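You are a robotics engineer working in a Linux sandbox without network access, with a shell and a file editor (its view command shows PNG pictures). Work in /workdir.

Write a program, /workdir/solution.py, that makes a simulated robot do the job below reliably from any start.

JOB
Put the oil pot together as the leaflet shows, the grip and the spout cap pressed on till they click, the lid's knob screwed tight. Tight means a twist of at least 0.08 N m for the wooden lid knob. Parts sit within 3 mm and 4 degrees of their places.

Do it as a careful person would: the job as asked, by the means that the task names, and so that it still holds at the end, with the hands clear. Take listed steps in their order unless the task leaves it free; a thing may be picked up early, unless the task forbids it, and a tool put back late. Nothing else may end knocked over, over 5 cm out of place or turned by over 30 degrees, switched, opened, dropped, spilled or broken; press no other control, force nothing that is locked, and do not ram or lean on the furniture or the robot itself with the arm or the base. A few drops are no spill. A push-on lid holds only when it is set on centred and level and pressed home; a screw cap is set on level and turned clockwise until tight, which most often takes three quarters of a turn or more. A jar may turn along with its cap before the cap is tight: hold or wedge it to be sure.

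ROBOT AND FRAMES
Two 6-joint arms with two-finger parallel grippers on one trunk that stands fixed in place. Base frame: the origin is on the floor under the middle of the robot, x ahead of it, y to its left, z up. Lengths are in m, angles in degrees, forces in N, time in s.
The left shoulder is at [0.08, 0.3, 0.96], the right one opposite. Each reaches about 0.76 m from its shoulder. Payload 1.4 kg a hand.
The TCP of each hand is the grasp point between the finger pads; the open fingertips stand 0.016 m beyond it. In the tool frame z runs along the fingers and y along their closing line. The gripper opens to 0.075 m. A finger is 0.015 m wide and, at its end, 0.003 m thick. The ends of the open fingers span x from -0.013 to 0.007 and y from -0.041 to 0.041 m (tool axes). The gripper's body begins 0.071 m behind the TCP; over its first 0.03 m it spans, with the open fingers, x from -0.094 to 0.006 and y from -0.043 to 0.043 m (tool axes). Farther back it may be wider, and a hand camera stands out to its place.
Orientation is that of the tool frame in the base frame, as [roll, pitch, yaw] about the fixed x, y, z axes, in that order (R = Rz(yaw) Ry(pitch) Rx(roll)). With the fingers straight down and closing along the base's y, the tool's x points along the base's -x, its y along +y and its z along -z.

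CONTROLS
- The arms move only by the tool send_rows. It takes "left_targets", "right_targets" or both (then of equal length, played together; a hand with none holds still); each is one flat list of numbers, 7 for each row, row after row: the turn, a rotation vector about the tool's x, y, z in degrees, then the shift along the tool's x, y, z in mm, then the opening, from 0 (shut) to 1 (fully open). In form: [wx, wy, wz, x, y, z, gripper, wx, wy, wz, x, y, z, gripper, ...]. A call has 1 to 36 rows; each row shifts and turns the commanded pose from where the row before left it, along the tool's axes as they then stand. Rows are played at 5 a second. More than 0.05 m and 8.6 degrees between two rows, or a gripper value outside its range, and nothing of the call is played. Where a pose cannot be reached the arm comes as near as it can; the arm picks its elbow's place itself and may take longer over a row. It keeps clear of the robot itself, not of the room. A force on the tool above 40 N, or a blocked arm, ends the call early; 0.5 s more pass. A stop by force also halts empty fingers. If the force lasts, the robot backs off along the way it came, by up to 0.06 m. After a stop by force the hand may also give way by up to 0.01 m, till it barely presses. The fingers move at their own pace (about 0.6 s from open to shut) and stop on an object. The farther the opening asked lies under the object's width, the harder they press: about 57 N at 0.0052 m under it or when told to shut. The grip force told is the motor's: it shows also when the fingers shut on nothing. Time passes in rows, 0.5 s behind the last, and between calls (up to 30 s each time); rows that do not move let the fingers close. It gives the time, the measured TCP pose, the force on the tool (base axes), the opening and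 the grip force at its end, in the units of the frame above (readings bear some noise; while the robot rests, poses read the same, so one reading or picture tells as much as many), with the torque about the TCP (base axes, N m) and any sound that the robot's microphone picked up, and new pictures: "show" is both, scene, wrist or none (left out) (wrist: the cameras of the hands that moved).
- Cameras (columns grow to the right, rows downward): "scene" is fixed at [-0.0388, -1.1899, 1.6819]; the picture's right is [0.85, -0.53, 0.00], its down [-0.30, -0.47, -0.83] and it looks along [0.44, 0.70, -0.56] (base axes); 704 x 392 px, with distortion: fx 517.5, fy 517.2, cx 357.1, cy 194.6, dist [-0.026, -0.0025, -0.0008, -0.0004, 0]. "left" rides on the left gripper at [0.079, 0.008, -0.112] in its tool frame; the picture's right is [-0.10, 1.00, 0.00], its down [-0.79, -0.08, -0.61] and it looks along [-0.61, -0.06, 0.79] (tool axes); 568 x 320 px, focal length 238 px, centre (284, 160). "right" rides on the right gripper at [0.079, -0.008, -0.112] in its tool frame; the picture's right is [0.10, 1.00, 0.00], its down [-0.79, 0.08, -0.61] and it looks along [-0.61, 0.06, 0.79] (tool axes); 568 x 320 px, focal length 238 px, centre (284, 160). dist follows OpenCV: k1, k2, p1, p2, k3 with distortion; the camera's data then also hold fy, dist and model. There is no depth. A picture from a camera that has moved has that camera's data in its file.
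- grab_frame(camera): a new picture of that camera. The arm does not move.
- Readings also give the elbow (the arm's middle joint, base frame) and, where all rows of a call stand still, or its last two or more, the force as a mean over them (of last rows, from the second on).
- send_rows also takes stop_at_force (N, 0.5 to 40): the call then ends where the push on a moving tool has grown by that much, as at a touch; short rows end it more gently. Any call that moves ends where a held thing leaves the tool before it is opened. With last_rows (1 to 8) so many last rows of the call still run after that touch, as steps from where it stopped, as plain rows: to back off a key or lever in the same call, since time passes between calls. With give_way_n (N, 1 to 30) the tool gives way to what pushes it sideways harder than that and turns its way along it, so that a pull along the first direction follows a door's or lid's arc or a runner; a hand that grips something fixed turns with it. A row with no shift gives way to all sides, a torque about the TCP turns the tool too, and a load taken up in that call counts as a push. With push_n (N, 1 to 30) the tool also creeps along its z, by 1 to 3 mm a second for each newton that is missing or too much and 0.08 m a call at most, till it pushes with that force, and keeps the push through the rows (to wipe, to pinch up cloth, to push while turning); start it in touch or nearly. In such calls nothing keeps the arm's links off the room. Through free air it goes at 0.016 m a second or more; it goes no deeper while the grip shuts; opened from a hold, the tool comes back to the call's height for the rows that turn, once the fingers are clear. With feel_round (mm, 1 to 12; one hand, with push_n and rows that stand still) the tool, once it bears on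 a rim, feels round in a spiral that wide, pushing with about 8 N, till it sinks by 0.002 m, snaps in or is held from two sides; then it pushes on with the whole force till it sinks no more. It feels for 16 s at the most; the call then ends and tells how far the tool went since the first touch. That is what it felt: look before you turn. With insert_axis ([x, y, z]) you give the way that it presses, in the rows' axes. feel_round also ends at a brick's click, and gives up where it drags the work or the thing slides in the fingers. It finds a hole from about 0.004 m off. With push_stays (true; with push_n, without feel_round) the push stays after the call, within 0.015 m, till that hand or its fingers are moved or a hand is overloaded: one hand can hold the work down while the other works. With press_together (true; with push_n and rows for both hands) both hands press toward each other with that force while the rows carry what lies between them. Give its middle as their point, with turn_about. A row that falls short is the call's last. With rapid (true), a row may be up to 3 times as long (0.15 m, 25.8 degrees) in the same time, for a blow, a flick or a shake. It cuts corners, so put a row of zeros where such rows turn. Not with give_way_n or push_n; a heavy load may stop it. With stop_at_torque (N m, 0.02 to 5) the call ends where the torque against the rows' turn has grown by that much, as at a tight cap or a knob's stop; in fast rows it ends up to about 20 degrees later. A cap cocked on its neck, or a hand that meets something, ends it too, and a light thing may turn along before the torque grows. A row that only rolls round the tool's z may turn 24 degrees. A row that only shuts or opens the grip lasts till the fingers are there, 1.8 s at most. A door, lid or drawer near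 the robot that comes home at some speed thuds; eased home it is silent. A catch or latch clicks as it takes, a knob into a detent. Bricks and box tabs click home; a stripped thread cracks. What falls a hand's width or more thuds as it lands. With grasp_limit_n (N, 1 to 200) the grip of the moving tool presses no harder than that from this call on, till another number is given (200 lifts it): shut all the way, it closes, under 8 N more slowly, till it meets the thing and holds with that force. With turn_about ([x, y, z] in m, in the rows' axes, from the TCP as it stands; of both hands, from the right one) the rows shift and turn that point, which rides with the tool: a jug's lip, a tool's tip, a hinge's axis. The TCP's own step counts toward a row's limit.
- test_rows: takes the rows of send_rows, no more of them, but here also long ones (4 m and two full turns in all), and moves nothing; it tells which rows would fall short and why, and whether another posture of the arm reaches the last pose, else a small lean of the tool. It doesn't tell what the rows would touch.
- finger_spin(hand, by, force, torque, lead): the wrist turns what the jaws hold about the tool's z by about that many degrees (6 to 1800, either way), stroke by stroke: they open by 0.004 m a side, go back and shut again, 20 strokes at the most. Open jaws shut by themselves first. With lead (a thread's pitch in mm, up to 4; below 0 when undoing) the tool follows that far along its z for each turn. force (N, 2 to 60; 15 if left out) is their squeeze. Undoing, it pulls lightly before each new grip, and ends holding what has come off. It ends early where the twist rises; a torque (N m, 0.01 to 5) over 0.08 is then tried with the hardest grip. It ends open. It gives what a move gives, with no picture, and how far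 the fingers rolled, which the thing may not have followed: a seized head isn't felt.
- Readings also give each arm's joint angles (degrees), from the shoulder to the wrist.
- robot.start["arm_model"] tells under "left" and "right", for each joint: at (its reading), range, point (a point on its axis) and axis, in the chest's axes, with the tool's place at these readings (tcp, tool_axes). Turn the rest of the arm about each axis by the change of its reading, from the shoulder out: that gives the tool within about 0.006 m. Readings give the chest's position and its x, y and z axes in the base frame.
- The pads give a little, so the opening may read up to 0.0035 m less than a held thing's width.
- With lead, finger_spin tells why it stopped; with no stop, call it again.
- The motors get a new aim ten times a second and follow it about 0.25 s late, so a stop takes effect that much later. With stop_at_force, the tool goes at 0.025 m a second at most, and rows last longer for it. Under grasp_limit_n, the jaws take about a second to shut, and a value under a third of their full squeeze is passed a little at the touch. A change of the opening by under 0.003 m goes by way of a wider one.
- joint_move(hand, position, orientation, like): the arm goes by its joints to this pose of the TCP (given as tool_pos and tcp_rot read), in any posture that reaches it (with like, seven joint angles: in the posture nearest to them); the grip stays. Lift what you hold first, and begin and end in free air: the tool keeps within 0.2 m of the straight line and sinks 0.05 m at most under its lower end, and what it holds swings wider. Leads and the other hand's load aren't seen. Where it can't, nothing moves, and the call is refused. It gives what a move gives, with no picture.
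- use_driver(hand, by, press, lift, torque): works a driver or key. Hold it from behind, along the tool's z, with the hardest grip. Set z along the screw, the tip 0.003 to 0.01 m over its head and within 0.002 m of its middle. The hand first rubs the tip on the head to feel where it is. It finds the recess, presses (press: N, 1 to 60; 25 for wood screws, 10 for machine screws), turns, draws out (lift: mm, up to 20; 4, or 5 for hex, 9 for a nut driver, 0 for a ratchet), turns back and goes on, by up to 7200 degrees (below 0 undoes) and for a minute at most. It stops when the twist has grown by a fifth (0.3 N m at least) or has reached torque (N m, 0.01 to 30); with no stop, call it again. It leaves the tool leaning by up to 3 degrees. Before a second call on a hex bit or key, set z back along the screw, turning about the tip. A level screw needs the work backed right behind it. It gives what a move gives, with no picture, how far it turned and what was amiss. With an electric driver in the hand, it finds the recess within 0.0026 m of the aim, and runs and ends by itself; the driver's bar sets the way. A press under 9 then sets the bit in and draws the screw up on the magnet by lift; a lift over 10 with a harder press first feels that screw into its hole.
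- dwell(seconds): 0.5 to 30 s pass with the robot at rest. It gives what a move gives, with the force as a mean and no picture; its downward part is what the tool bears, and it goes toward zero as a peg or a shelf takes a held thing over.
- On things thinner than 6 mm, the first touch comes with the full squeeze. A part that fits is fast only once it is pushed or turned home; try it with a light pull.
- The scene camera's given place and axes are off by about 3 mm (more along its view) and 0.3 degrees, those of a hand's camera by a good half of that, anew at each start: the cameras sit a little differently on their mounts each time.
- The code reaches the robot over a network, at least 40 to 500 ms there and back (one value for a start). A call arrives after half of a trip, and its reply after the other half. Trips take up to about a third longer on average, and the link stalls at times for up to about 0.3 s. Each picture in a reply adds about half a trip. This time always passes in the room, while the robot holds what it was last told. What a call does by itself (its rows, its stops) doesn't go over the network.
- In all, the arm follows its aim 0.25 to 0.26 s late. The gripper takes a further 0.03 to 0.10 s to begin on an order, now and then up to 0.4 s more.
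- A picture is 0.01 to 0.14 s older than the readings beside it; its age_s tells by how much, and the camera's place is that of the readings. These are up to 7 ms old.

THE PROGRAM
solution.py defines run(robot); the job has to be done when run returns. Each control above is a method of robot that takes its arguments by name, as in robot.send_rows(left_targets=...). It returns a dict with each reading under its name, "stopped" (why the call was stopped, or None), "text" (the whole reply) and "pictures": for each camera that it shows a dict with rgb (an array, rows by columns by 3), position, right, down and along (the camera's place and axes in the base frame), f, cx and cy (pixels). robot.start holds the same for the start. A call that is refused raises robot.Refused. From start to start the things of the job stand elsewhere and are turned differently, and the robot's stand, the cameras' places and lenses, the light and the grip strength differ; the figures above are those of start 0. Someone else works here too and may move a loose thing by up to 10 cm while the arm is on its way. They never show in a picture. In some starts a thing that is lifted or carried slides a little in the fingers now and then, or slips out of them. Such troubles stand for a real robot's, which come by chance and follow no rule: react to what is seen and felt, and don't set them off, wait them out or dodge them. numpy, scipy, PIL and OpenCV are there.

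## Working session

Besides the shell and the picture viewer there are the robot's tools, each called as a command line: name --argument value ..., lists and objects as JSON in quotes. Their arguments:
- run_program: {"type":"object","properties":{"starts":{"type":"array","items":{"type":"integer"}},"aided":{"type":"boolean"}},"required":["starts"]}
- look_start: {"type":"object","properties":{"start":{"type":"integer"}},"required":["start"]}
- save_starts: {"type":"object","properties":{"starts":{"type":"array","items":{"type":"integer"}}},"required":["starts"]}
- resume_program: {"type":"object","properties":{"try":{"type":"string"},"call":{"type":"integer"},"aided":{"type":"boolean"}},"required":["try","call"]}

Start 0 reads:
time_s: 0.0
left_tool_pos: [0.3065, 0.2988, 1.0332]
left_tcp_rot: [-179.7, 0.1, 179.8]
left_force: [0.9, -0.2, -0.3]
left_moment: [0.0, 0.01, -0.02]
left_gripper_width: 0.0753
left_gripper_force: 0.1
left_joint angles: [0.0, 5.0, 0.0, 87.2, 87.7, 89.7, -0.2]
left_elbow: [0.1028, 0.3017, 1.2201]
right_tool_pos: [0.2978, -0.2589, 1.0339]
right_tcp_rot: [179.6, 0.2, 179.9]
right_force: [0.4, -0.4, 0.3]
right_moment: [0.01, 0.0, 0.02]
right_gripper_width: 0.0748
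right_gripper_force: 0.1
right_joint angles: [8.1, 3.6, 0.0, 88.5, 87.6, 89.6, 8.2]
right_elbow: [0.0949, -0.2946, 1.2229]
chest position: [-0.0001, -0.0001, 0.96]
chest axes: [[1.0, -0.0002, 0.0], [0.0002, 1.0, 0.0], [0.0, 0.0, 1.0]]
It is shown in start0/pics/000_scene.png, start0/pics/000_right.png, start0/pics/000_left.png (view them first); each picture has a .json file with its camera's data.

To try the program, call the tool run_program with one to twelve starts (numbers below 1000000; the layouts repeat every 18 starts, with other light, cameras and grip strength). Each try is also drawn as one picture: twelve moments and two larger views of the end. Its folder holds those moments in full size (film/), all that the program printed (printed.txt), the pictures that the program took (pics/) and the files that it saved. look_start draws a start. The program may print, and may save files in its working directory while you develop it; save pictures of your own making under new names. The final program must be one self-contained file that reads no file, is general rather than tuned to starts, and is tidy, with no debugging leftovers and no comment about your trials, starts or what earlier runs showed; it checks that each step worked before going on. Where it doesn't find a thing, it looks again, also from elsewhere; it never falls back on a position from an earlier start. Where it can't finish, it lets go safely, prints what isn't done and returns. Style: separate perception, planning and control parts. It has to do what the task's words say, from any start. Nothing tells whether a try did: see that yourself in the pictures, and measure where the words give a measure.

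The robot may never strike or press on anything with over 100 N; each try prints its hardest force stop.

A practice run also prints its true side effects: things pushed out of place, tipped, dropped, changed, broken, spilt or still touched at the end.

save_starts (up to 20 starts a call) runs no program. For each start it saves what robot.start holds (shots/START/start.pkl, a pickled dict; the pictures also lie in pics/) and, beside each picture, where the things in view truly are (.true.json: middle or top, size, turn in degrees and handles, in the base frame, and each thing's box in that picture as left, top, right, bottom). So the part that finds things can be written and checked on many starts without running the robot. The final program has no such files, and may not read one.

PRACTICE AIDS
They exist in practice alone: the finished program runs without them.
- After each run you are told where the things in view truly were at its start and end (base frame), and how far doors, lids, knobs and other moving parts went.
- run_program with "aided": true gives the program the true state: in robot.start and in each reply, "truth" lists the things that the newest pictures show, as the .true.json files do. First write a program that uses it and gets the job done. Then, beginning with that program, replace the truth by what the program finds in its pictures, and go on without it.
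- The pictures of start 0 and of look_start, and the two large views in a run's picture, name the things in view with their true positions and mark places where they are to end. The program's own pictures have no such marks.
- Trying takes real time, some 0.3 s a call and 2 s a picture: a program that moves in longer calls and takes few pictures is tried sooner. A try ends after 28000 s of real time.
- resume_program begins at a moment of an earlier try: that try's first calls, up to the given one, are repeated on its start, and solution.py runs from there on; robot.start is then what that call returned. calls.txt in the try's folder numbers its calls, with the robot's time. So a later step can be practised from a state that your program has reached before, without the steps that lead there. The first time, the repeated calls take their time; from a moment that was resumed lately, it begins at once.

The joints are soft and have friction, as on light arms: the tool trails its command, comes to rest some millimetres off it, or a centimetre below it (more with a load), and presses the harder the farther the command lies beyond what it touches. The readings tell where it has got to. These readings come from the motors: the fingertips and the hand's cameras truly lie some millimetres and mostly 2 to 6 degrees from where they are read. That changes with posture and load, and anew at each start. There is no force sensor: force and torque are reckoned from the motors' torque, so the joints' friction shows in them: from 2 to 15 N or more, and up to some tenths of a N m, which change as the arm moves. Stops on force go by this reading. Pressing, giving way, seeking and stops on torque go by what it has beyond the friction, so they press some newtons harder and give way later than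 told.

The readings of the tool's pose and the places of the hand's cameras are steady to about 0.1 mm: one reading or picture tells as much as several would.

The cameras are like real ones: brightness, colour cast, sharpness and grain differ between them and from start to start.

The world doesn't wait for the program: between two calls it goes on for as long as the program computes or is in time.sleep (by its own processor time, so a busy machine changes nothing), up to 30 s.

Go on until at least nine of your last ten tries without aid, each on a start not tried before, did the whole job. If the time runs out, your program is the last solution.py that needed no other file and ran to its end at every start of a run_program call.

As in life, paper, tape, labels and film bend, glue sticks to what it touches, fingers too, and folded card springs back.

```bash
cd /workdir && ls -laR . | head -50 && cat start0/pics/*.json; nproc; free -g; python3 -c "import cv2, numpy, scipy; print(cv2.__version__, numpy.__version__, scipy.__version__)"
```

```text
.:
total 16
drwxr-xr-x  4 agent agent 4096 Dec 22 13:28 .
drwxr-xr-x 22 root  root  4096 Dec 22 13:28 ..
drwxr-xr-x  2 agent agent 4096 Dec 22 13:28 pics
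drwxr-xr-x  3 agent agent 4096 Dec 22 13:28 start0

./pics:
total 8
drwxr-xr-x 2 agent agent 4096 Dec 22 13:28 .
drwxr-xr-x 4 agent agent 4096 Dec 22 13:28 ..

./start0:
total 12
drwxr-xr-x 3 agent agent 4096 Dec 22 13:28 .
drwxr-xr-x 4 agent agent 4096 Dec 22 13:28 ..
drwxr-xr-x 2 agent agent 4096 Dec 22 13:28 pics

./start0/pics:
total 900
drwxr-xr-x 2 agent agent   4096 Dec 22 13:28 .
drwxr-xr-x 3 agent agent   4096 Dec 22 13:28 ..
-rw-r--r-- 1 agent agent    197 Jan  1  1970 000_left.json
-rw-r--r-- 1 agent agent 247985 Jan  1  1970 000_left.png
-rw-r--r-- 1 agent agent    199 Jan  1  1970 000_right.json
-rw-r--r-- 1 agent agent 266389 Jan  1  1970 000_right.png
-rw-r--r-- 1 agent agent    279 Jan  1  1970 000_scene.json
-rw-r--r-- 1 agent agent 377991 Jan  1  1970 000_scene.png
{"position": [0.2278, 0.3084, 1.1449], "right": [0.1009, 0.9949, -0.0048], "down": [0.786, -0.0767, 0.6135], "along": [0.61, -0.0656, -0.7897], "f": 237.5, "cx": 284.0, "cy": 160.0, "age_s": 0.092}{"position": [0.2187, -0.2672, 1.1453], "right": [-0.0963, 0.9953, 0.0068], "down": [0.7846, 0.0717, 0.6159], "along": [0.6125, 0.0646, -0.7878], "f": 237.5, "cx": 284.0, "cy": 160.0, "age_s": 0.118}{"position": [-0.0388, -1.1899, 1.6819], "right": [0.8452, -0.5344, 0.0], "down": [-0.297, -0.4696, -0.8314], "along": [0.4443, 0.7027, -0.5557], "f": 517.5, "cx": 357.1, "cy": 194.6, "fy": 517.2, "dist": [-0.026, -0.0025, -0.0008, -0.0004, 0], "model": "radial", "age_s": 0.104}2
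               total        used        free      shared  buff/cache   available
Mem:               3           0           3           0           0           3
Swap:              0           0           0
4.12.0 2.3.5 1.16.1
```

View /workdir/start0/pics/000_scene.png

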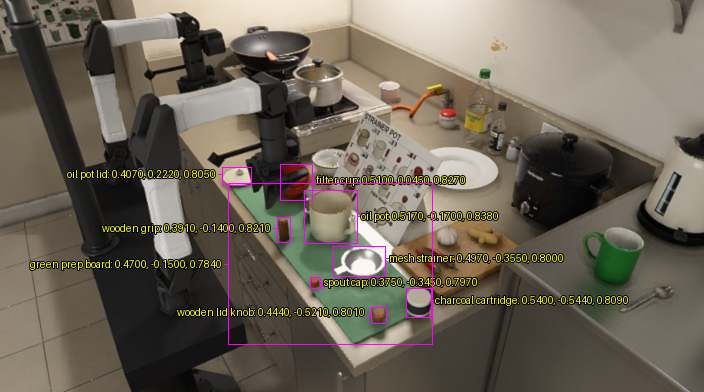

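View /workdir/start0/pics/000_right.png

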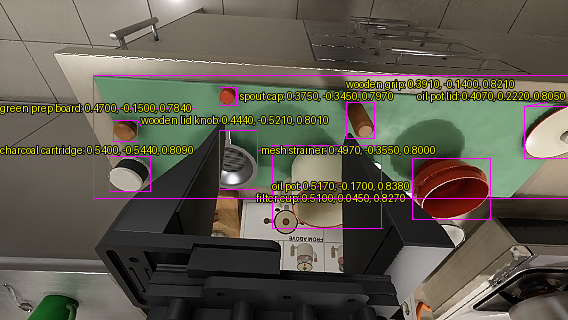

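View /workdir/start0/pics/000_left.png

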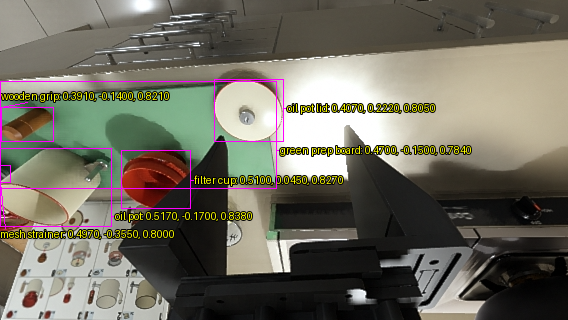

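save_starts --starts '[0,1,2,3,4,5,6,7,8,9,10,11,12,13,14,15,16,17]'

```text
shots/0: start.pkl, pics/000_scene.true.json, pics/000_right.true.json, pics/000_left.true.json
shots/1: start.pkl, pics/000_scene.true.json, pics/000_right.true.json, pics/000_left.true.json
shots/2: start.pkl, pics/000_scene.true.json, pics/000_right.true.json, pics/000_left.true.json
shots/3: start.pkl, pics/000_scene.true.json, pics/000_right.true.json, pics/000_left.true.json
shots/4: start.pkl, pics/000_scene.true.json, pics/000_right.true.json, pics/000_left.true.json
shots/5: start.pkl, pics/000_scene.true.json, pics/000_right.true.json, pics/000_left.true.json
shots/6: start.pkl, pics/000_scene.true.json, pics/000_right.true.json, pics/000_left.true.json
shots/7: start.pkl, pics/000_scene.true.json, pics/000_right.true.json, pics/000_left.true.json
shots/8: start.pkl, pics/000_scene.true.json, pics/000_right.true.json, pics/000_left.true.json
shots/9: start.pkl, pics/000_scene.true.json, pics/000_right.true.json, pics/000_left.true.json
shots/10: start.pkl, pics/000_scene.true.json, pics/000_right.true.json, pics/000_left.true.json
shots/11: start.pkl, pics/000_scene.true.json, pics/000_right.true.json, pics/000_left.true.json
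shots/12: start.pkl, pics/000_scene.true.json, pics/000_right.true.json, pics/000_left.true.json
shots/13: start.pkl, pics/000_scene.true.json, pics/000_right.true.json, pics/000_left.true.json
shots/14: start.pkl, pics/000_scene.true.json, pics/000_right.true.json, pics/000_left.true.json
shots/15: start.pkl, pics/000_scene.true.json, pics/000_right.true.json, pics/000_left.true.json
shots/16: start.pkl, pics/000_scene.true.json, pics/000_right.true.json, pics/000_left.true.json
shots/17: start.pkl, pics/000_scene.true.json, pics/000_right.true.json, pics/000_left.true.json
```

```bash
cd /workdir && ls shots/0 shots/0/pics; cat shots/0/pics/000_scene.true.json; echo; python3 -c "
import pickle
d=pickle.load(open('shots/0/start.pkl','rb'))
for k,v in d.items():
    if k=='pictures':
        for c,p in v.items(): print(c,{a:(b if a!='rgb' else b.shape) for a,b in p.items()})
    else: print(k,repr(v))
"
```

```text
shots/0:
pics
start.pkl

shots/0/pics:
000_left.json
000_left.png
000_left.true.json
000_right.json
000_right.png
000_right.true.json
000_scene.json
000_scene.png
000_scene.true.json
{"time_s": 0.0, "things": [{"name": "oil pot", "centre": [0.517, -0.17, 0.838], "size": [0.204, 0.116, 0.1], "yaw": 104.0, "tilt": 0, "foot_top_z": [0.788, 0.888], "box": [304, 190, 357, 243]}, {"name": "filter cup", "centre": [0.51, 0.045, 0.827], "size": [0.12, 0.12, 0.078], "yaw": -90.0, "tilt": 0, "foot_top_z": [0.788, 0.866], "box": [280, 164, 312, 200]}, {"name": "charcoal cartridge", "centre": [0.54, -0.544, 0.809], "size": [0.056, 0.056, 0.042], "yaw": 61.0, "tilt": 0, "foot_top_z": [0.788, 0.83], "box": [406, 288, 431, 317]}, {"name": "mesh strainer", "centre": [0.497, -0.355, 0.8], "size": [0.111, 0.138, 0.025], "yaw": -90.0, "tilt": 0, "foot_top_z": [0.788, 0.813], "box":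 [333, 246, 385, 276]}, {"name": "oil pot lid", "centre": [0.407, 0.222, 0.805], "size": [0.112, 0.112, 0.035], "yaw": -147.0, "tilt": 0, "foot_top_z": [0.788, 0.823], "box": [222, 167, 251, 185]}, {"name": "wooden lid knob", "centre": [0.444, -0.521, 0.801], "size": [0.034, 0.033, 0.026], "yaw": 87.0, "tilt": 0, "foot_top_z": [0.788, 0.814], "box": [371, 307, 386, 323]}, {"name": "wooden grip", "centre": [0.391, -0.14, 0.821], "size": [0.028, 0.027, 0.066], "yaw": 32.0, "tilt": 0, "foot_top_z": [0.788, 0.854], "box": [277, 217, 290, 242]}, {"name": "spout cap", "centre": [0.375, -0.345, 0.797], "size": [0.022, 0.021, 0.018], "yaw": -115.0, "tilt": 0, "foot_top_z": [0.788, 0.806], "box": [310, 277, 320, 288]}, {"name": "green prep board", "centre": [0.47, -0.15, 0.784], "size": [0.8, 0.22, 0.008], "yaw": -90.0, "tilt": 0, "foot_top_z": [0.78, 0.788], "box": [228, 183, 432, 344]}]}
stopped None
text 'time_s: 0.0\nleft_tool_pos: [0.3065, 0.2988, 1.0332]\nleft_tcp_rot: [-179.7, 0.1, 179.8]\nleft_force: [0.9, -0.2, -0.3]\nleft_moment: [0.0, 0.01, -0.02]\nleft_gripper_width: 0.0753\nleft_gripper_force: 0.1\nleft_joint angles: [0.0, 5.0, 0.0, 87.2, 87.7, 89.7, -0.2]\nleft_elbow: [0.1028, 0.3017, 1.2201]\nright_tool_pos: [0.2978, -0.2589, 1.0339]\nright_tcp_rot: [179.6, 0.2, 179.9]\nright_force: [0.4, -0.4, 0.3]\nright_moment: [0.01, 0.0, 0.02]\nright_gripper_width: 0.0748\nright_gripper_force: 0.1\nright_joint angles: [8.1, 3.6, 0.0, 88.5, 87.6, 89.6, 8.2]\nright_elbow: [0.0949, -0.2946, 1.2229]\nchest position: [-0.0001, -0.0001, 0.96]\nchest axes: [[1.0, -0.0002, 0.0], [0.0002, 1.0, 0.0], [0.0, 0.0, 1.0]]'
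time_s 0.0
left_tool_pos [0.3065, 0.2988, 1.0332]
left_tcp_rot [-179.7, 0.1, 179.8]
left_force [0.9, -0.2, -0.3]
left_moment [0.0, 0.01, -0.02]
left_gripper_width 0.0753
left_gripper_force 0.1
left_joint angles [0.0, 5.0, 0.0, 87.2, 87.7, 89.7, -0.2]
left_elbow [0.1028, 0.3017, 1.2201]
right_tool_pos [0.2978, -0.2589, 1.0339]
right_tcp_rot [179.6, 0.2, 179.9]
right_force [0.4, -0.4, 0.3]
right_moment [0.01, 0.0, 0.02]
right_gripper_width 0.0748
right_gripper_force 0.1
right_joint angles [8.1, 3.6, 0.0, 88.5, 87.6, 89.6, 8.2]
right_elbow [0.0949, -0.2946, 1.2229]
chest position [-0.0001, -0.0001, 0.96]
chest axes [[1.0, -0.0002, 0.0], [0.0002, 1.0, 0.0], [0.0, 0.0, 1.0]]
scene {'position': array([-0.0388, -1.1899,  1.6819]), 'right': array([ 0.8452, -0.5344,  0.    ]), 'down': array([-0.297 , -0.4696, -0.8314]), 'along': array([ 0.4443,  0.7027, -0.5557]), 'f': 517.5, 'cx': 357.1, 'cy': 194.6, 'fy': 517.2, 'dist': array([-0.026 , -0.0025, -0.0008, -0.0004,  0.    ]), 'model': 'radial', 'age_s': 0.104, 'rgb': (392, 704, 3)}
right {'position': array([ 0.2187, -0.2672,  1.1453]), 'right': array([-0.0963,  0.9953,  0.0068]), 'down': array([0.7846, 0.0717, 0.6159]), 'along': array([ 0.6125,  0.0646, -0.7878]), 'f': 237.5, 'cx': 284.0, 'cy': 160.0, 'age_s': 0.118, 'rgb': (320, 568, 3)}
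left {'position': array([0.2278, 0.3084, 1.1449]), 'right': array([ 0.1009,  0.9949, -0.0048]), 'down': array([ 0.786 , -0.0767,  0.6135]), 'along': array([ 0.61  , -0.0656, -0.7897]), 'f': 237.5, 'cx': 284.0, 'cy': 160.0, 'age_s': 0.092, 'rgb': (320, 568, 3)}
arm_model {'left': {'at': [0.04, 5.0, 0.0, 87.2, 87.72, 89.67, -0.15], 'range': [[-148.0, 173.0], [-88.0, 118.0], [0.0, 0.0], [2.0, 175.0], [-88.0, 88.0], [2.0, 178.0], [-118.0, 118.0]], 'point': [[0.06, 0.3, -0.0409], [0.08, 0.3, 0.0], [0.08, 0.3, 0.0], [0.103, 0.2999, 0.263], [0.3502, 0.2998, 0.3135], [0.3897, 0.2998, 0.2396], [0.3503, 0.2996, 0.2042]], 'axis': [[0.0, 0.0, -1.0], [0.0006, 1.0, 0.0], [0.0, 0.0, 0.0], [0.0006, 1.0, 0.0], [0.0006, 1.0, 0.0], [1.0, -0.0006, 0.0012], [-0.0012, 0.0057, 1.0]], 'slides': [False, False, False, False, False, False, False], 'tcp': [0.3065, 0.299, 0.0732], 'tool_axes': [[-1.0, 0.0033, -0.0012], [0.0033, 1.0, -0.0057], [0.0012, -0.0057, -1.0]]}, 'right': {'at': [8.1, 3.59, 0.0, 88.54, 87.59, 89.65, 8.15], 'range': [[-148.0, 173.0], [-88.0, 118.0], [0.0, 0.0], [2.0, 175.0], [-88.0, 88.0], [2.0, 178.0], [-118.0, 118.0]], 'point': [[0.06, -0.3, -0.0409], [0.0798, -0.2972, 0.0], [0.0798, -0.2972, 0.0], [0.0962, -0.2948, 0.2635], [0.3408, -0.26, 0.3143], [0.3803, -0.2544, 0.2405], [0.3413, -0.2598, 0.205]], 'axis': [[0.0, 0.0, 1.0], [-0.1409, 0.99, 0.0], [0.0, 0.0, 0.0], [-0.1409, 0.99, 0.0], [-0.1409, 0.99, 0.0], [-0.99, -0.1409, -0.0049], [0.004, 0.0067, -1.0]], 'slides': [False, False, False, False, False, False, False], 'tcp': [0.2978, -0.2588, 0.0738], 'tool_axes': [[-1.0, 0.0009, -0.004], [0.0009, 1.0, 0.0067], [0.004, 0.0067, -1.0]]}}
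```

```bash
cd /workdir && python3 -c "
import json,pickle
for s in range(18):
    t=json.load(open(f'shots/{s}/pics/000_scene.true.json'))
    d=pickle.load(open(f'shots/{s}/start.pkl','rb'))
    print('---',s, d['pictures']['scene']['position'], d['pictures']['scene']['along'], d['pictures']['scene']['f'], d['pictures']['right']['f'],d['left_tool_pos'],d['right_tool_pos'],d['chest position'])
    for th in t['things']: print('   ',th['name'].ljust(20),th['centre'],th['size'],th['yaw'],th['tilt'],th['foot_top_z'], {k:v for k,v in th.items() if k not in ('name','centre','size','yaw','tilt','foot_top_z','box')})
"
python3 -c "
from PIL import Image
for k in range(3):
    W=Image.new('RGB',(704*2,392*3))
    for i in range(6):
        W.paste(Image.open(f'/workdir/shots/{k*6+i}/pics/000_scene.png'),((i%2)*704,(i//2)*392))
    W.save(f'/workdir/pics/m{k}.png')
"
```

```text
--- 0 [-0.0388 -1.1899  1.6819] [ 0.4443  0.7027 -0.5557] 517.5 237.5 [0.3065, 0.2988, 1.0332] [0.2978, -0.2589, 1.0339] [-0.0001, -0.0001, 0.96]
    oil pot              [0.517, -0.17, 0.838] [0.204, 0.116, 0.1] 104.0 0 [0.788, 0.888] {}
    filter cup           [0.51, 0.045, 0.827] [0.12, 0.12, 0.078] -90.0 0 [0.788, 0.866] {}
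    charcoal cartridge   [0.54, -0.544, 0.809] [0.056, 0.056, 0.042] 61.0 0 [0.788, 0.83] {}
    mesh strainer        [0.497, -0.355, 0.8] [0.111, 0.138, 0.025] -90.0 0 [0.788, 0.813] {}
    oil pot lid          [0.407, 0.222, 0.805] [0.112, 0.112, 0.035] -147.0 0 [0.788, 0.823] {}
    wooden lid knob      [0.444, -0.521, 0.801] [0.034, 0.033, 0.026] 87.0 0 [0.788, 0.814] {}
    wooden grip          [0.391, -0.14, 0.821] [0.028, 0.027, 0.066] 32.0 0 [0.788, 0.854] {}
    spout cap            [0.375, -0.345, 0.797] [0.022, 0.021, 0.018] -115.0 0 [0.788, 0.806] {}
    green prep board     [0.47, -0.15, 0.784] [0.8, 0.22, 0.008] -90.0 0 [0.78, 0.788] {}
--- 1 [ 0.1686 -0.5757  1.7495] [ 0.2911  0.5352 -0.7929] 379.9 237.5 [0.2432, 0.1271, 1.0333] [0.3991, -0.2996, 0.8832] [-0.0, 0.0, 0.9601]
    oil pot              [0.496, 0.007, 0.838] [0.204, 0.116, 0.1] -91.0 0 [0.788, 0.888] {}
    filter cup           [0.508, 0.208, 0.827] [0.12, 0.12, 0.078] -91.0 0 [0.788, 0.866] {}
    charcoal cartridge   [0.411, -0.347, 0.809] [0.056, 0.056, 0.042] -106.0 0 [0.788, 0.83] {}
    mesh strainer        [0.49, -0.191, 0.8] [0.111, 0.138, 0.025] -91.0 0 [0.788, 0.813] {}
    oil pot lid          [0.408, 0.4, 0.805] [0.112, 0.112, 0.035] -101.0 0 [0.788, 0.823] {}
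    wooden lid knob      [0.378, -0.249, 0.801] [0.034, 0.033, 0.026] 36.0 0 [0.788, 0.814] {}
    wooden grip          [0.362, 0.077, 0.821] [0.028, 0.027, 0.066] 93.0 0 [0.788, 0.854] {}
    spout cap            [0.393, 0.019, 0.797] [0.022, 0.021, 0.018] -51.0 0 [0.788, 0.806] {}
    chilli               [0.645, -0.3, 0.813] [0.124, 0.019, 0.022] -96.0 0 [0.802, 0.824] {}
    chilli               [0.685, -0.3, 0.812] [0.123, 0.018, 0.02] -82.0 0 [0.802, 0.822] {}
    green prep board     [0.466, 0.014, 0.784] [0.8, 0.22, 0.008] -91.0 0 [0.78, 0.788] {}
    garlic bulb          [0.75, -0.25, 0.828] [0.056, 0.056, 0.051] -90.0 0 [0.802, 0.853] {}
    wooden board         [0.75, -0.295, 0.791] [0.3, 0.2, 0.022] 0.0 0 [0.78, 0.802] {}
    oil pot leaflet      [0.715, -0.005, 0.9] [0.36, 0.178, 0.239] -90.0 0 [0.78, 1.019] {}Traceback (most recent call last):
  File "<string>", line 7, in <module>
    for th in t['things']: print('   ',th['name'].ljust(20),th['centre'],th['size'],th['yaw'],th['tilt'],th['foot_top_z'], {k:v for k,v in th.items() if k not in ('name','centre','size','yaw','tilt','foot_top_z','box')})
                                                                         ~~^^^^^^^^
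KeyError: 'size'
```

View /workdir/pics/m0.png

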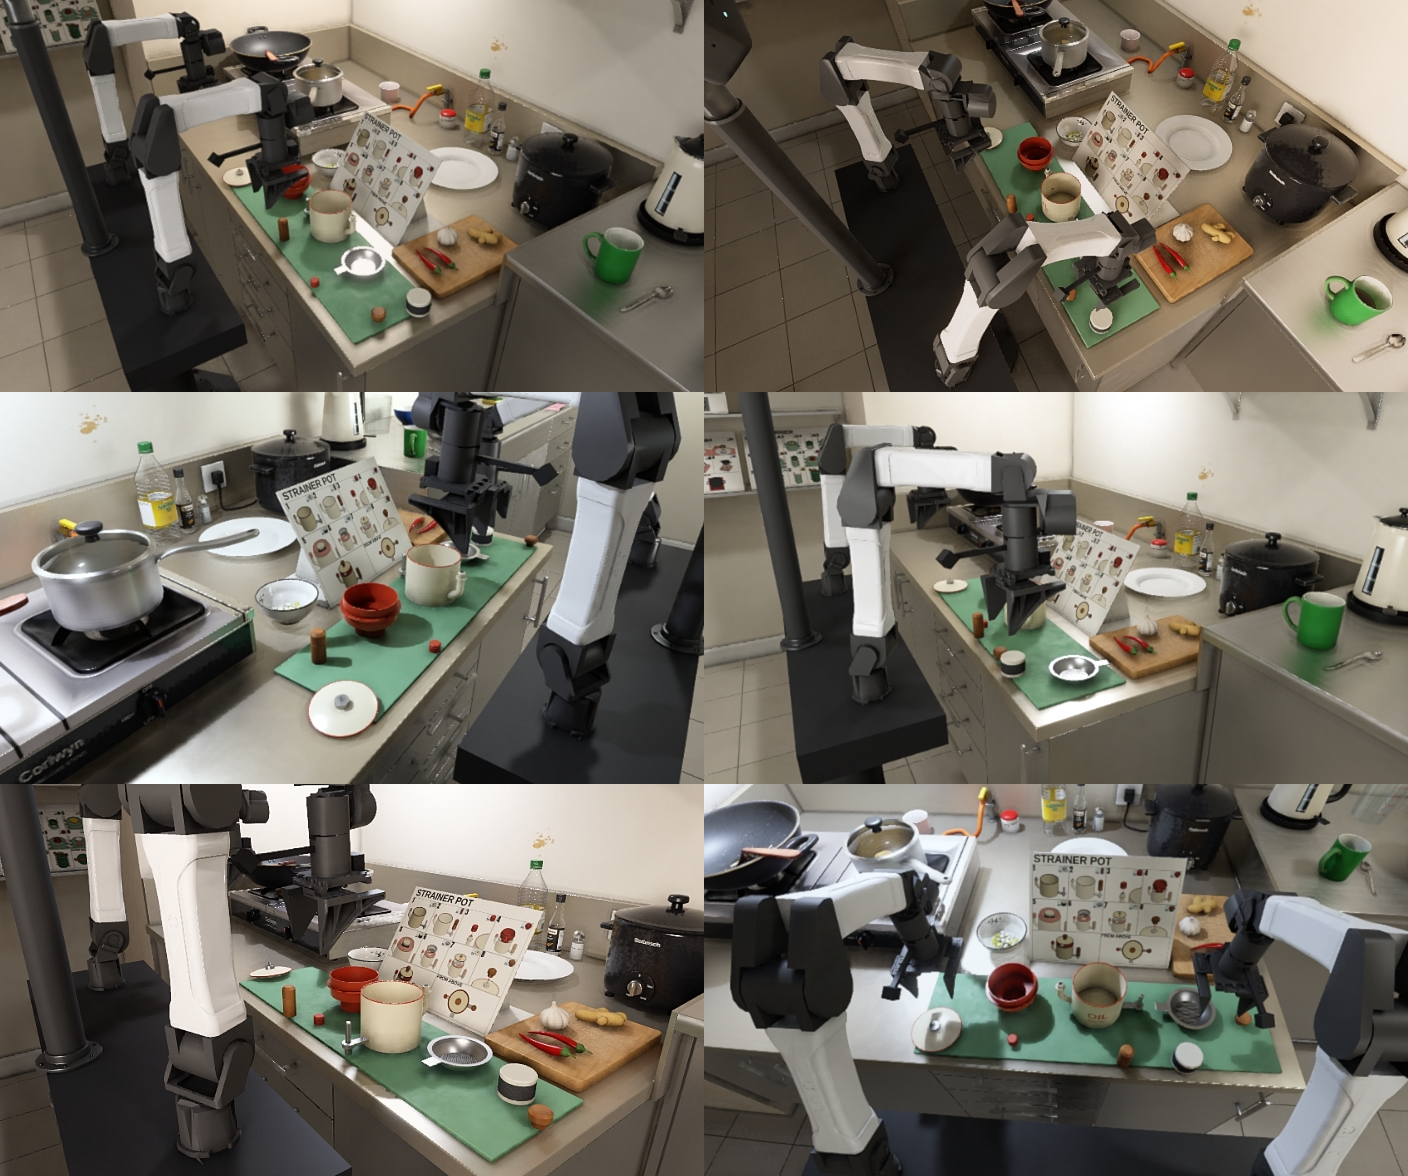

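```bash
cd /workdir && python3 -c "
import json,pickle
names=['oil pot','filter cup','charcoal cartridge','mesh strainer','oil pot lid','wooden lid knob','wooden grip','spout cap','green prep board','oil pot leaflet']
for s in range(18):
    T={}
    for c in ('scene','left','right'):
        for th in json.load(open(f'shots/{s}/pics/000_{c}.true.json'))['things']: T[th['name']]=th
    d=pickle.load(open(f'shots/{s}/start.pkl','rb'))
    print('---',s, d['pictures']['scene']['position'].round(2),d['pictures']['scene']['f'],[round(v,2) for v in d['left_tool_pos']+d['right_tool_pos']],[round(v) for v in d['left_tcp_rot']+d['right_tcp_rot']])
    print('  '+'; '.join(f\"{n.split()[-1]} {T[n]['centre'][0]:.2f},{T[n]['centre'][1]:.2f},{T[n]['yaw']:.0f}\" for n in names if n in T))
    if s==1: print([ (k,v) for k,v in T.items() if 'size' not in v][:3])
"

```

```text
--- 0 [-0.04 -1.19  1.68] 517.5 [0.31, 0.3, 1.03, 0.3, -0.26, 1.03] [-180, 0, 180, 180, 0, 180]
  pot 0.52,-0.17,104; cup 0.51,0.04,-90; cartridge 0.54,-0.54,61; strainer 0.50,-0.35,-90; lid 0.41,0.22,-147; knob 0.44,-0.52,87; grip 0.39,-0.14,32; cap 0.38,-0.34,-115; board 0.47,-0.15,-90
--- 1 [ 0.17 -0.58  1.75] 379.9 [0.24, 0.13, 1.03, 0.4, -0.3, 0.88] [180, 0, 180, -180, 0, -180]
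  pot 0.50,0.01,-91; cup 0.51,0.21,-91; cartridge 0.41,-0.35,-106; strainer 0.49,-0.19,-91; lid 0.41,0.40,-101; knob 0.38,-0.25,36; grip 0.36,0.08,93; cap 0.39,0.02,-51; board 0.47,0.01,-91; leaflet 0.71,-0.01,-90
[('dry goods cupboard door', {'name': 'dry goods cupboard door', 'centre': [0.369, -0.246, 0.448], 'handles': [[0.322, -0.399, 0.622]], 'moves': 'turns', 'axis': [0.0, 0.0, -1.0], 'pivot': [0.36, -0.047, 0.447], 'now': 0.0, 'shut_open': [0.0, 108.0]})]
--- 2 [0.01 0.87 1.34] 483.1 [0.28, 0.18, 1.03, 0.4, -0.3, 0.88] [-180, -1, 180, -180, 0, 180]
  pot 0.43,-0.00,-19; cup 0.46,0.20,-90; cartridge 0.45,-0.33,-90; strainer 0.45,-0.20,-90; lid 0.37,0.41,23; knob 0.33,-0.39,49; grip 0.48,0.33,-121; cap 0.32,0.18,-132; board 0.42,0.00,-90; leaflet 0.67,-0.01,-90
--- 3 [-0.03 -1.21  1.4 ] 517.5 [0.31, 0.3, 1.03, 0.27, -0.46, 1.03] [-180, 0, 180, -179, 0, 180]
  pot 0.52,0.00,71; cup 0.54,0.19,89; cartridge 0.37,-0.24,-168; strainer 0.50,-0.33,78; lid 0.41,0.35,-73; knob 0.37,-0.17,95; grip 0.37,-0.03,52; cap 0.40,0.02,111; board 0.47,0.00,-90
--- 4 [-0.06 -0.75  1.21] 478.2 [0.31, 0.3, 1.03, 0.28, -0.18, 1.03] [-180, 0, 180, -180, -1, -180]
  pot 0.46,-0.13,178; cup 0.50,0.03,-70; cartridge 0.51,-0.39,-114; strainer 0.50,-0.27,-90; lid 0.45,0.34,-108; knob 0.47,-0.46,145; grip 0.37,0.08,137; cap 0.40,0.01,-163; board 0.47,-0.06,-90
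--- 5 [0.03 0.01 1.5 ] 343.5 [0.4, 0.3, 0.88, 0.4, -0.3, 0.88] [180, 0, -180, 180, 0, -180]
  pot 0.45,-0.06,-89; cup 0.45,0.14,-89; cartridge 0.32,-0.24,46; strainer 0.45,-0.25,-178; lid 0.36,0.31,26; knob 0.43,-0.39,19; grip 0.31,-0.11,-82; cap 0.34,0.13,-113; board 0.42,-0.05,-89
--- 6 [0.03 0.01 1.51] 325.0 [0.4, 0.3, 0.88, 0.4, -0.3, 0.88] [-180, 0, 180, -180, 0, -180]
  pot 0.53,-0.04,178; cup 0.56,0.14,-90; cartridge 0.43,-0.31,-96; strainer 0.55,-0.38,-92; lid 0.51,0.31,-122; knob 0.43,-0.41,34; grip 0.45,0.18,-3; cap 0.43,-0.22,26; board 0.52,-0.05,-90
--- 7 [0.02 0.02 1.49] 282.7 [0.25, 0.12, 1.03, 0.4, -0.3, 0.88] [-179, 0, 180, -180, 0, -180]
  pot 0.50,0.04,-90; cup 0.53,0.23,173; cartridge 0.50,-0.26,77; strainer 0.50,-0.15,-90; lid 0.42,0.46,26; knob 0.42,-0.32,170; grip 0.40,-0.12,-178; cap 0.38,-0.21,43; board 0.47,0.05,-90
--- 8 [-0.1  -1.3   2.09] 517.5 [0.31, 0.3, 1.03, 0.28, -0.18, 1.03] [180, 0, 180, -180, 0, -180]
  pot 0.50,-0.14,-90; cup 0.51,0.06,-90; cartridge 0.38,-0.34,-79; strainer 0.50,-0.34,-90; lid 0.41,0.26,-108; knob 0.53,-0.45,42; grip 0.38,-0.08,169; cap 0.42,-0.42,98; board 0.47,-0.14,-90
--- 9 [-0.28  1.42  1.91] 517.5 [0.24, 0.13, 1.03, 0.4, -0.3, 0.88] [-179, 0, 180, -180, 0, -180]
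  pot 0.40,0.04,-90; cup 0.42,0.23,76; cartridge 0.44,-0.23,150; strainer 0.28,-0.19,-27; lid 0.32,0.43,-144; grip 0.46,-0.10,-151; cap 0.28,0.03,129; board 0.37,0.05,-90; leaflet 0.61,0.04,-90
--- 10 [-0.11 -0.93  1.84] 517.5 [0.31, 0.3, 1.03, 0.23, -0.5, 1.03] [180, 0, 180, -178, 0, 180]
  pot 0.58,-0.06,100; cup 0.54,0.19,-174; cartridge 0.44,-0.46,19; strainer 0.56,-0.40,16; lid 0.52,0.36,75; knob 0.42,-0.21,102; grip 0.54,-0.24,-11; cap 0.39,-0.07,90
--- 11 [ 0.03 -0.    1.51] 271.8 [0.28, 0.17, 1.03, 0.4, -0.3, 0.88] [-180, 0, -180, -180, 1, -180]
  pot 0.55,-0.01,-90; cup 0.56,0.20,-90; cartridge 0.43,-0.21,175; strainer 0.55,-0.20,-90; lid 0.47,0.39,-68; knob 0.57,-0.42,153; grip 0.44,0.06,72; cap 0.40,-0.00,-60; board 0.52,0.00,-90
--- 12 [-0.03 -0.86  1.3 ] 476.4 [0.31, 0.3, 1.03, 0.25, -0.11, 1.03] [180, 0, 180, 180, 0, -180]
  pot 0.50,-0.11,-90; cup 0.51,0.10,-90; cartridge 0.53,-0.47,108; strainer 0.48,-0.32,19; lid 0.39,0.27,63; knob 0.39,-0.48,-4; grip 0.41,0.16,51; cap 0.41,0.10,-32; board 0.47,-0.10,-90
--- 13 [-0.05  1.11  1.46] 517.5 [0.31, 0.3, 1.03, 0.25, -0.48, 1.03] [180, 0, 180, -179, 0, 180]
  pot 0.55,-0.06,-90; cup 0.55,0.15,86; cartridge 0.56,-0.41,-81; strainer 0.55,-0.26,-90; lid 0.44,0.34,79; knob 0.45,-0.27,-107; grip 0.44,-0.03,-27; cap 0.45,0.04,-74
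--- 14 [ 0.06 -0.66  2.01] 517.5 [0.22, 0.51, 1.03, 0.39, -0.3, 0.88] [179, 0, -180, -180, -1, -180]
  pot 0.50,0.01,-90; cup 0.51,0.21,-90; cartridge 0.40,-0.04,4; strainer 0.50,-0.19,5; lid 0.47,0.39,158; knob 0.38,-0.19,-168; grip 0.42,0.17,-172; cap 0.40,-0.26,171; board 0.47,0.01,-90; leaflet 0.71,-0.01,-90
--- 15 [0.02 0.61 2.1 ] 517.5 [0.24, 0.13, 1.03, 0.26, -0.46, 1.03] [-180, 0, -180, -178, 0, 180]
  pot 0.49,-0.06,-89; cup 0.50,0.14,-89; cartridge 0.47,-0.44,-127; strainer 0.52,-0.29,-170; lid 0.48,0.30,-103; knob 0.39,-0.25,149; grip 0.36,0.24,-56; cap 0.38,-0.06,-48; board 0.46,-0.05,-89
--- 16 [0.13 0.82 1.65] 458.4 [0.23, 0.49, 1.03, 0.4, -0.3, 0.88] [179, 0, -180, -180, 0, -180]
  pot 0.54,0.03,-85; cup 0.40,0.17,-4; cartridge 0.37,-0.32,173; strainer 0.50,-0.22,-90; lid 0.43,0.32,-90; knob 0.37,-0.24,79; grip 0.52,0.33,48; cap 0.37,-0.03,176; board 0.47,-0.01,-90; leaflet 0.71,-0.01,-90
--- 17 [ 0.04 -0.87  1.98] 486.0 [0.31, 0.3, 1.03, 0.28, -0.28, 1.03] [180, 0, 180, 180, 0, 180]
  pot 0.43,-0.10,-3; cup 0.51,0.10,-90; cartridge 0.55,-0.52,34; strainer 0.52,-0.28,16; lid 0.54,0.25,173; knob 0.40,-0.48,8; grip 0.36,-0.26,113; cap 0.41,0.09,121; board 0.47,-0.10,-90
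```

View /workdir/pics/m1.png

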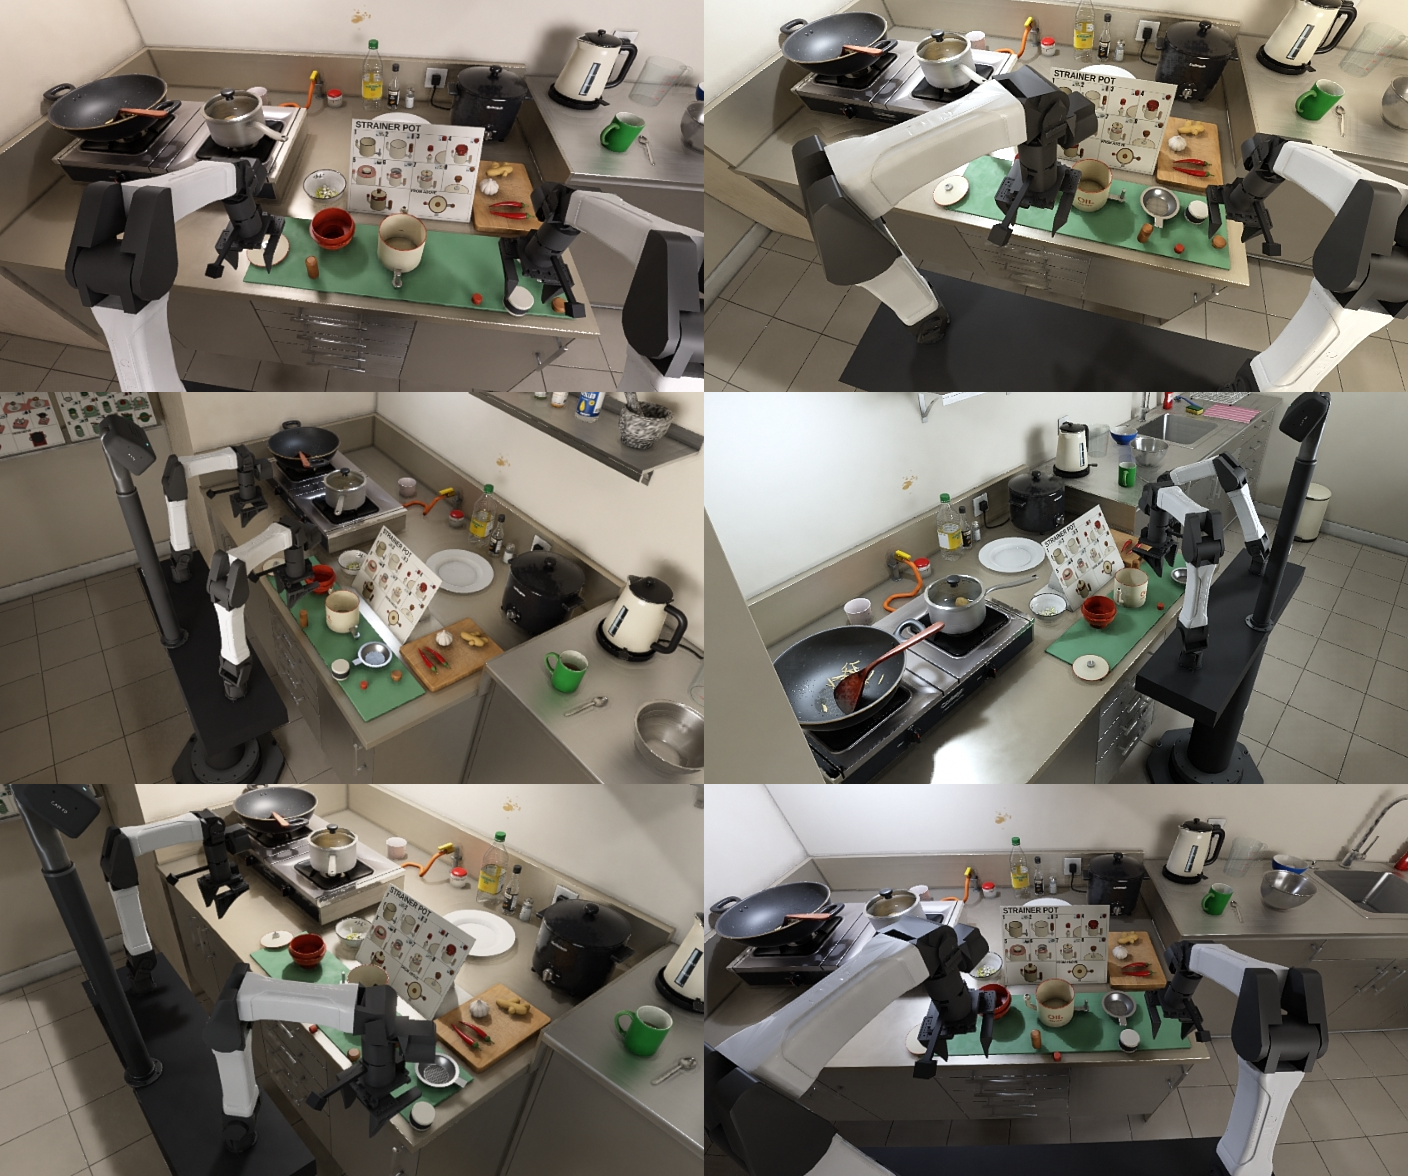

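View /workdir/pics/m2.png

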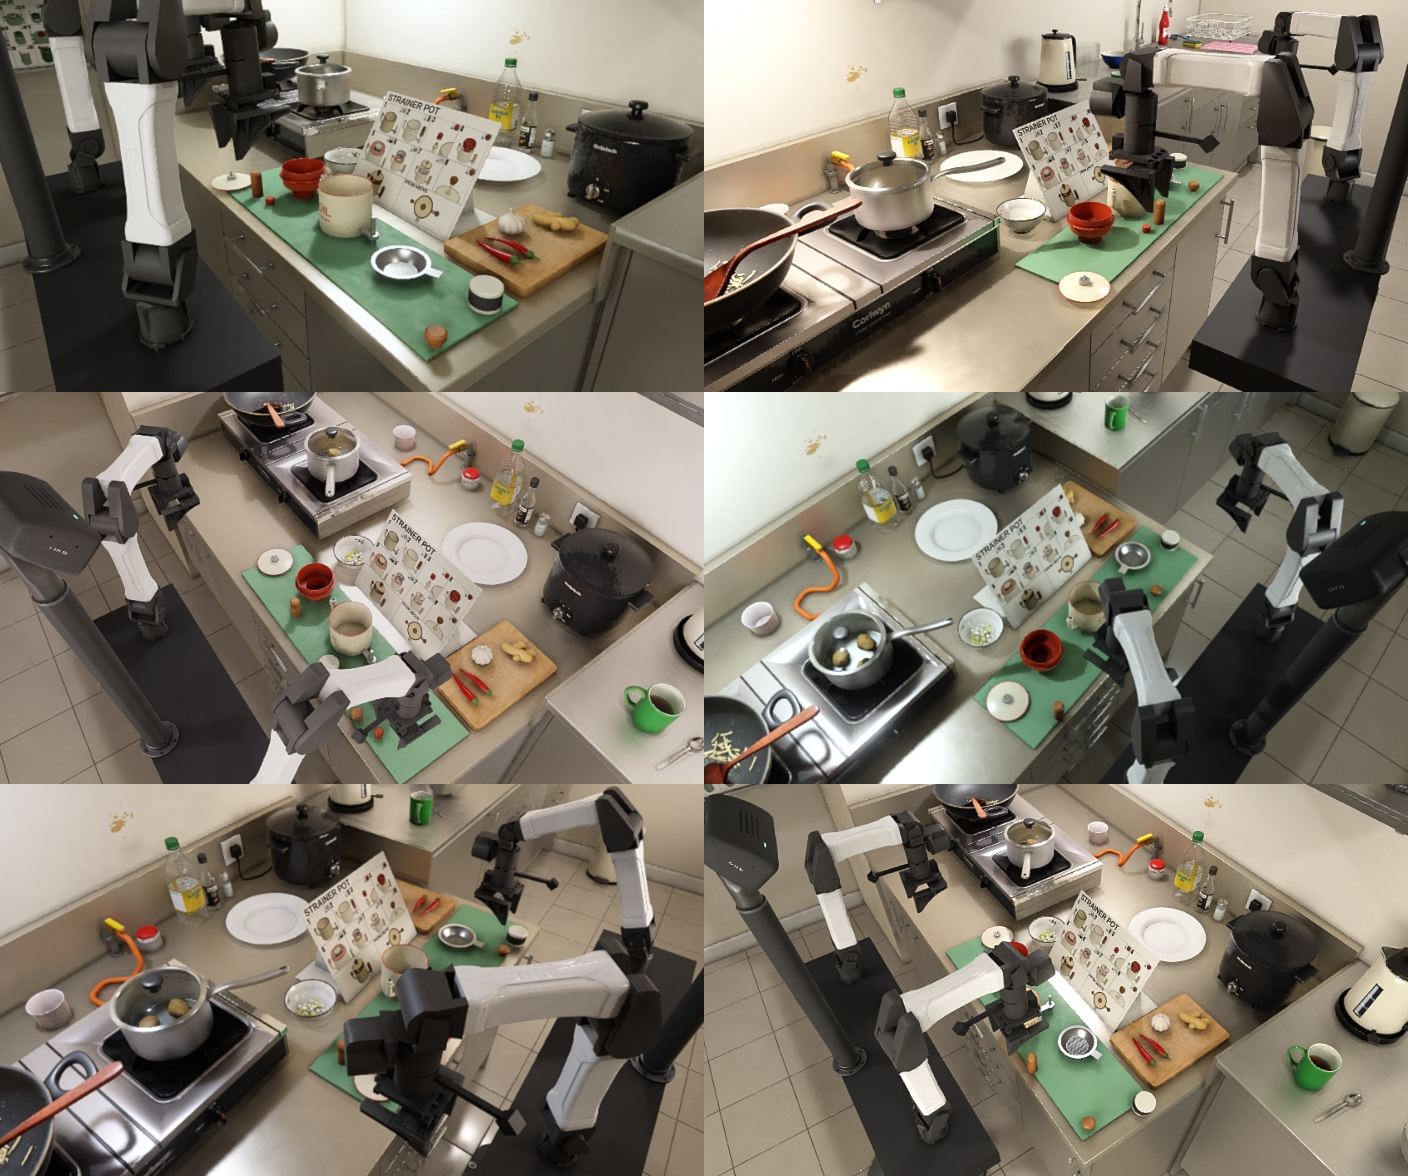

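```bash
cd /workdir && cat > solution.py <<'EOF'
import numpy as np, pickle
from scipy.spatial.transform import Rotation as Rot
from PIL import Image

def pose(r,h):
    return np.array(r[h+'_tool_pos']), Rot.from_euler('xyz',r[h+'_tcp_rot'],degrees=True).as_matrix()

class Arm:
    def __init__(s,robot,h):
        s.robot=robot; s.h=h; s.p,s.R=pose(robot.start,h); s.g=1.0
    def go(s,p,R,g=None,show='none',hold=2,**kw):
        p=np.array(p,float)
        if g is not None: s.g=g
        rv=Rot.from_matrix(s.R.T@R).as_rotvec()
        n=int(max(1,np.ceil(np.linalg.norm(p-s.p)/0.04),np.ceil(np.degrees(np.linalg.norm(rv))/8)))
        rows=[];Rc=s.R
        for i in range(n):
            rows+=list(np.degrees(rv/n))+list(Rc.T@(p-s.p)/n*1000)+[s.g]
            Rc=Rc@Rot.from_rotvec(rv/n).as_matrix()
        rows+=[0,0,0,0,0,0,s.g]*hold
        r=s.robot.send_rows(**{s.h+'_targets':[float(x) for x in rows]},show=show,**kw)
        s.p,s.R=p,R
        print('cmd',p.round(4),Rot.from_matrix(R).as_euler('xyz',degrees=True).round(1)); print(r['text'])
        return r
DOWN=np.diag([-1.,1,-1])
def ori(yaw,pitch=0): return Rot.from_euler('z',yaw,degrees=True).as_matrix()@Rot.from_euler('y',-pitch,degrees=True).as_matrix()@DOWN
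def run(robot):
    print([a for a in dir(robot) if not a.startswith('_')])
    R=Arm(robot,'right')
    r=R.go([0.50,-0.17,1.03],ori(0,25),show='both')
    print(r.keys()); print({k:v for k,v in r['pictures']['right'].items() if k!='rgb'})
    for y in (-0.06,-0.13,-0.20,-0.27):
        R.go([0.64,y,1.02],ori(0,35),show='wrist')
    for y in (-0.27,-0.20,-0.13,-0.06):
        R.go([0.615,y,0.96],ori(0,35),show='wrist')
    for y in (-0.09,-0.22):
        R.go([0.61,y,0.925],ori(0,20),show='wrist')
    R.go([0.5,-0.22,1.03],ori(0,0),show='wrist')
EOF
```

```text
(no output)
```

run_program --starts '[0]' --aided true

```text
start 0: the program ran to its end; ended at 18 s after 12 calls; force stops 0; side effects: none; picture: runs/002_start0/film.png
truly, at the start (base frame, m): oil pot middle [0.517, -0.17, 0.838], turned 104.0 degrees; filter cup middle [0.51, 0.045, 0.827], turned -90.0 degrees; charcoal cartridge middle [0.54, -0.544, 0.809], turned 61.0 degrees; mesh strainer middle [0.497, -0.355, 0.8], turned -90.0 degrees; oil pot lid middle [0.407, 0.222, 0.805], turned -147.0 degrees; wooden lid knob middle [0.444, -0.521, 0.801], turned 87.0 degrees; wooden grip middle [0.391, -0.14, 0.821], turned 32.0 degrees; spout cap middle [0.375, -0.345, 0.797], turned -115.0 degrees; green prep board middle [0.47, -0.15, 0.784], turned -90.0 degrees
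truly, at the end (base frame, m): oil pot middle [0.494, -0.116, 0.838], turned 103.0 degrees; filter cup middle [0.51, 0.045, 0.827], turned -90.0 degrees; charcoal cartridge middle [0.54, -0.544, 0.809], turned 61.0 degrees; mesh strainer middle [0.497, -0.355, 0.8], turned -90.0 degrees; oil pot lid middle [0.407, 0.222, 0.805], turned -147.0 degrees; wooden lid knob middle [0.444, -0.521, 0.801], turned 87.0 degrees; wooden grip middle [0.391, -0.14, 0.821], turned 32.0 degrees; spout cap middle [0.375, -0.345, 0.797], turned -115.0 degrees; green prep board middle [0.47, -0.15, 0.784], turned -90.0 degrees; chilli middle [0.645, -0.45, 0.813], turned -96.0 degrees; oil pot leaflet middle [0.715, -0.155, 0.9], turned -90.0 degrees; chilli middle [0.685, -0.45, 0.812], turned -82.0 degrees; garlic bulb middle [0.75, -0.4, 0.828], turned -90.0 degrees; wooden board middle [0.75, -0.445, 0.791], turned 0.0 degrees
truly, parts that move: right knob of the stove turns from 0 (shut) to 160 (open) degrees: 0 at the start, 0 to 0 on the way, 0 at the end; top drawer slides from 0 (shut) to 475 (open) mm: 0 at the start, 0 to 0 on the way, 0 at the end
0.02, 0.03, 0.0]
left_gripper_width: 0.0753
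left_gripper_force: 0.1
left_joint angles: [0.1, 5.0, 0.0, 87.2, 87.7, 89.7, -0.2]
left_elbow: [0.1028, 0.3017, 1.2201]
right_tool_pos: [0.5029, -0.1634, 0.9361]
right_tcp_rot: [179.9, 13.7, 179.9]
right_force: [-3.8, -1.6, -1.5]
right_mean force: [-10.45, -2.72, -3.65]
right_moment: [-0.03, -0.04, -0.04]
right_gripper_width: 0.0748
right_gripper_force: 0.0
right_joint angles: [17.0, 42.7, 0.0, 55.1, 69.1, 93.9, 16.6]
right_elbow: [0.2486, -0.2418, 1.1564]
right joints allow a turn about the tool's z of: [100.0, -140.0]
chest position: [-0.0001, -0.0001, 0.96]
chest axes: [[1.0, 0.0, 0.0], [0.0, 1.0, 0.0], [0.0, 0.0, 1.0]]
cmd [ 0.61  -0.22   0.925] [180.  20. 180.]
time_s: 16.6
left_tool_pos: [0.3065, 0.2988, 1.0332]
left_tcp_rot: [-179.7, 0.1, 179.8]
left_force: [0.0, 0.5, -0.5]
left_mean force: [0.0, 0.15, 0.1]
left_moment: [0.03, 0.02, 0.02]
left_gripper_width: 0.0753
left_gripper_force: 0.1
left_joint angles: [0.1, 5.0, 0.0, 87.2, 87.7, 89.7, -0.2]
left_elbow: [0.1028, 0.3017, 1.2201]
right_tool_pos: [0.5047, -0.2945, 0.9316]
right_tcp_rot: [-179.9, 12.9, 179.8]
right_force: [3.3, 0.8, 0.6]
right_mean force: [3.22, 0.3, -0.07]
right_moment: [-0.06, 0.01, -0.05]
right_gripper_width: 0.0748
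right_gripper_force: 0.0
right_joint angles: [0.7, 37.8, 0.0, 64.4, 65.0, 90.3, 0.9]
right_elbow: [0.2443, -0.2974, 1.1688]
right joints allow a turn about the tool's z of: [120.0, -120.0]
chest position: [-0.0001, -0.0001, 0.96]
chest axes: [[1.0, 0.0, 0.0], [0.0, 1.0, 0.0], [0.0, 0.0, 1.0]]
cmd [ 0.5  -0.22  1.03] [180.   0. 180.]
time_s: 17.8
left_tool_pos: [0.3065, 0.2988, 1.0332]
left_tcp_rot: [-179.7, 0.1, 179.8]
left_force: [-0.5, 0.1, -0.4]
left_moment: [0.0, 0.02, 0.02]
left_gripper_width: 0.0753
left_gripper_force: 0.1
left_joint angles: [0.1, 5.0, 0.0, 87.2, 87.7, 89.7, -0.2]
left_elbow: [0.1028, 0.3017, 1.2201]
right_tool_pos: [0.4549, -0.2945, 0.9922]
right_tcp_rot: [-179.7, 3.4, 180.0]
right_force: [2.5, 0.2, 1.2]
right_moment: [-0.03, 0.02, 0.0]
right_gripper_width: 0.0748
right_gripper_force: 0.0
right_joint angles: [0.8, 37.5, 0.0, 51.3, 87.8, 90.3, 0.8]
right_elbow: [0.2392, -0.2968, 1.1673]
right hand out of reach, approached as far as the arm can: row 3 (row 3: joint 4 at its end (1 is at the shoulder); short by 0.037 m and 5.0 degrees)
right joints allow a turn about the tool's z of: [120.0, -120.0]
chest position: [-0.0001, -0.0001, 0.96]
chest axes: [[1.0, 0.0, 0.0], [0.0, 1.0, 0.0], [0.0, 0.0, 1.0]]
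```

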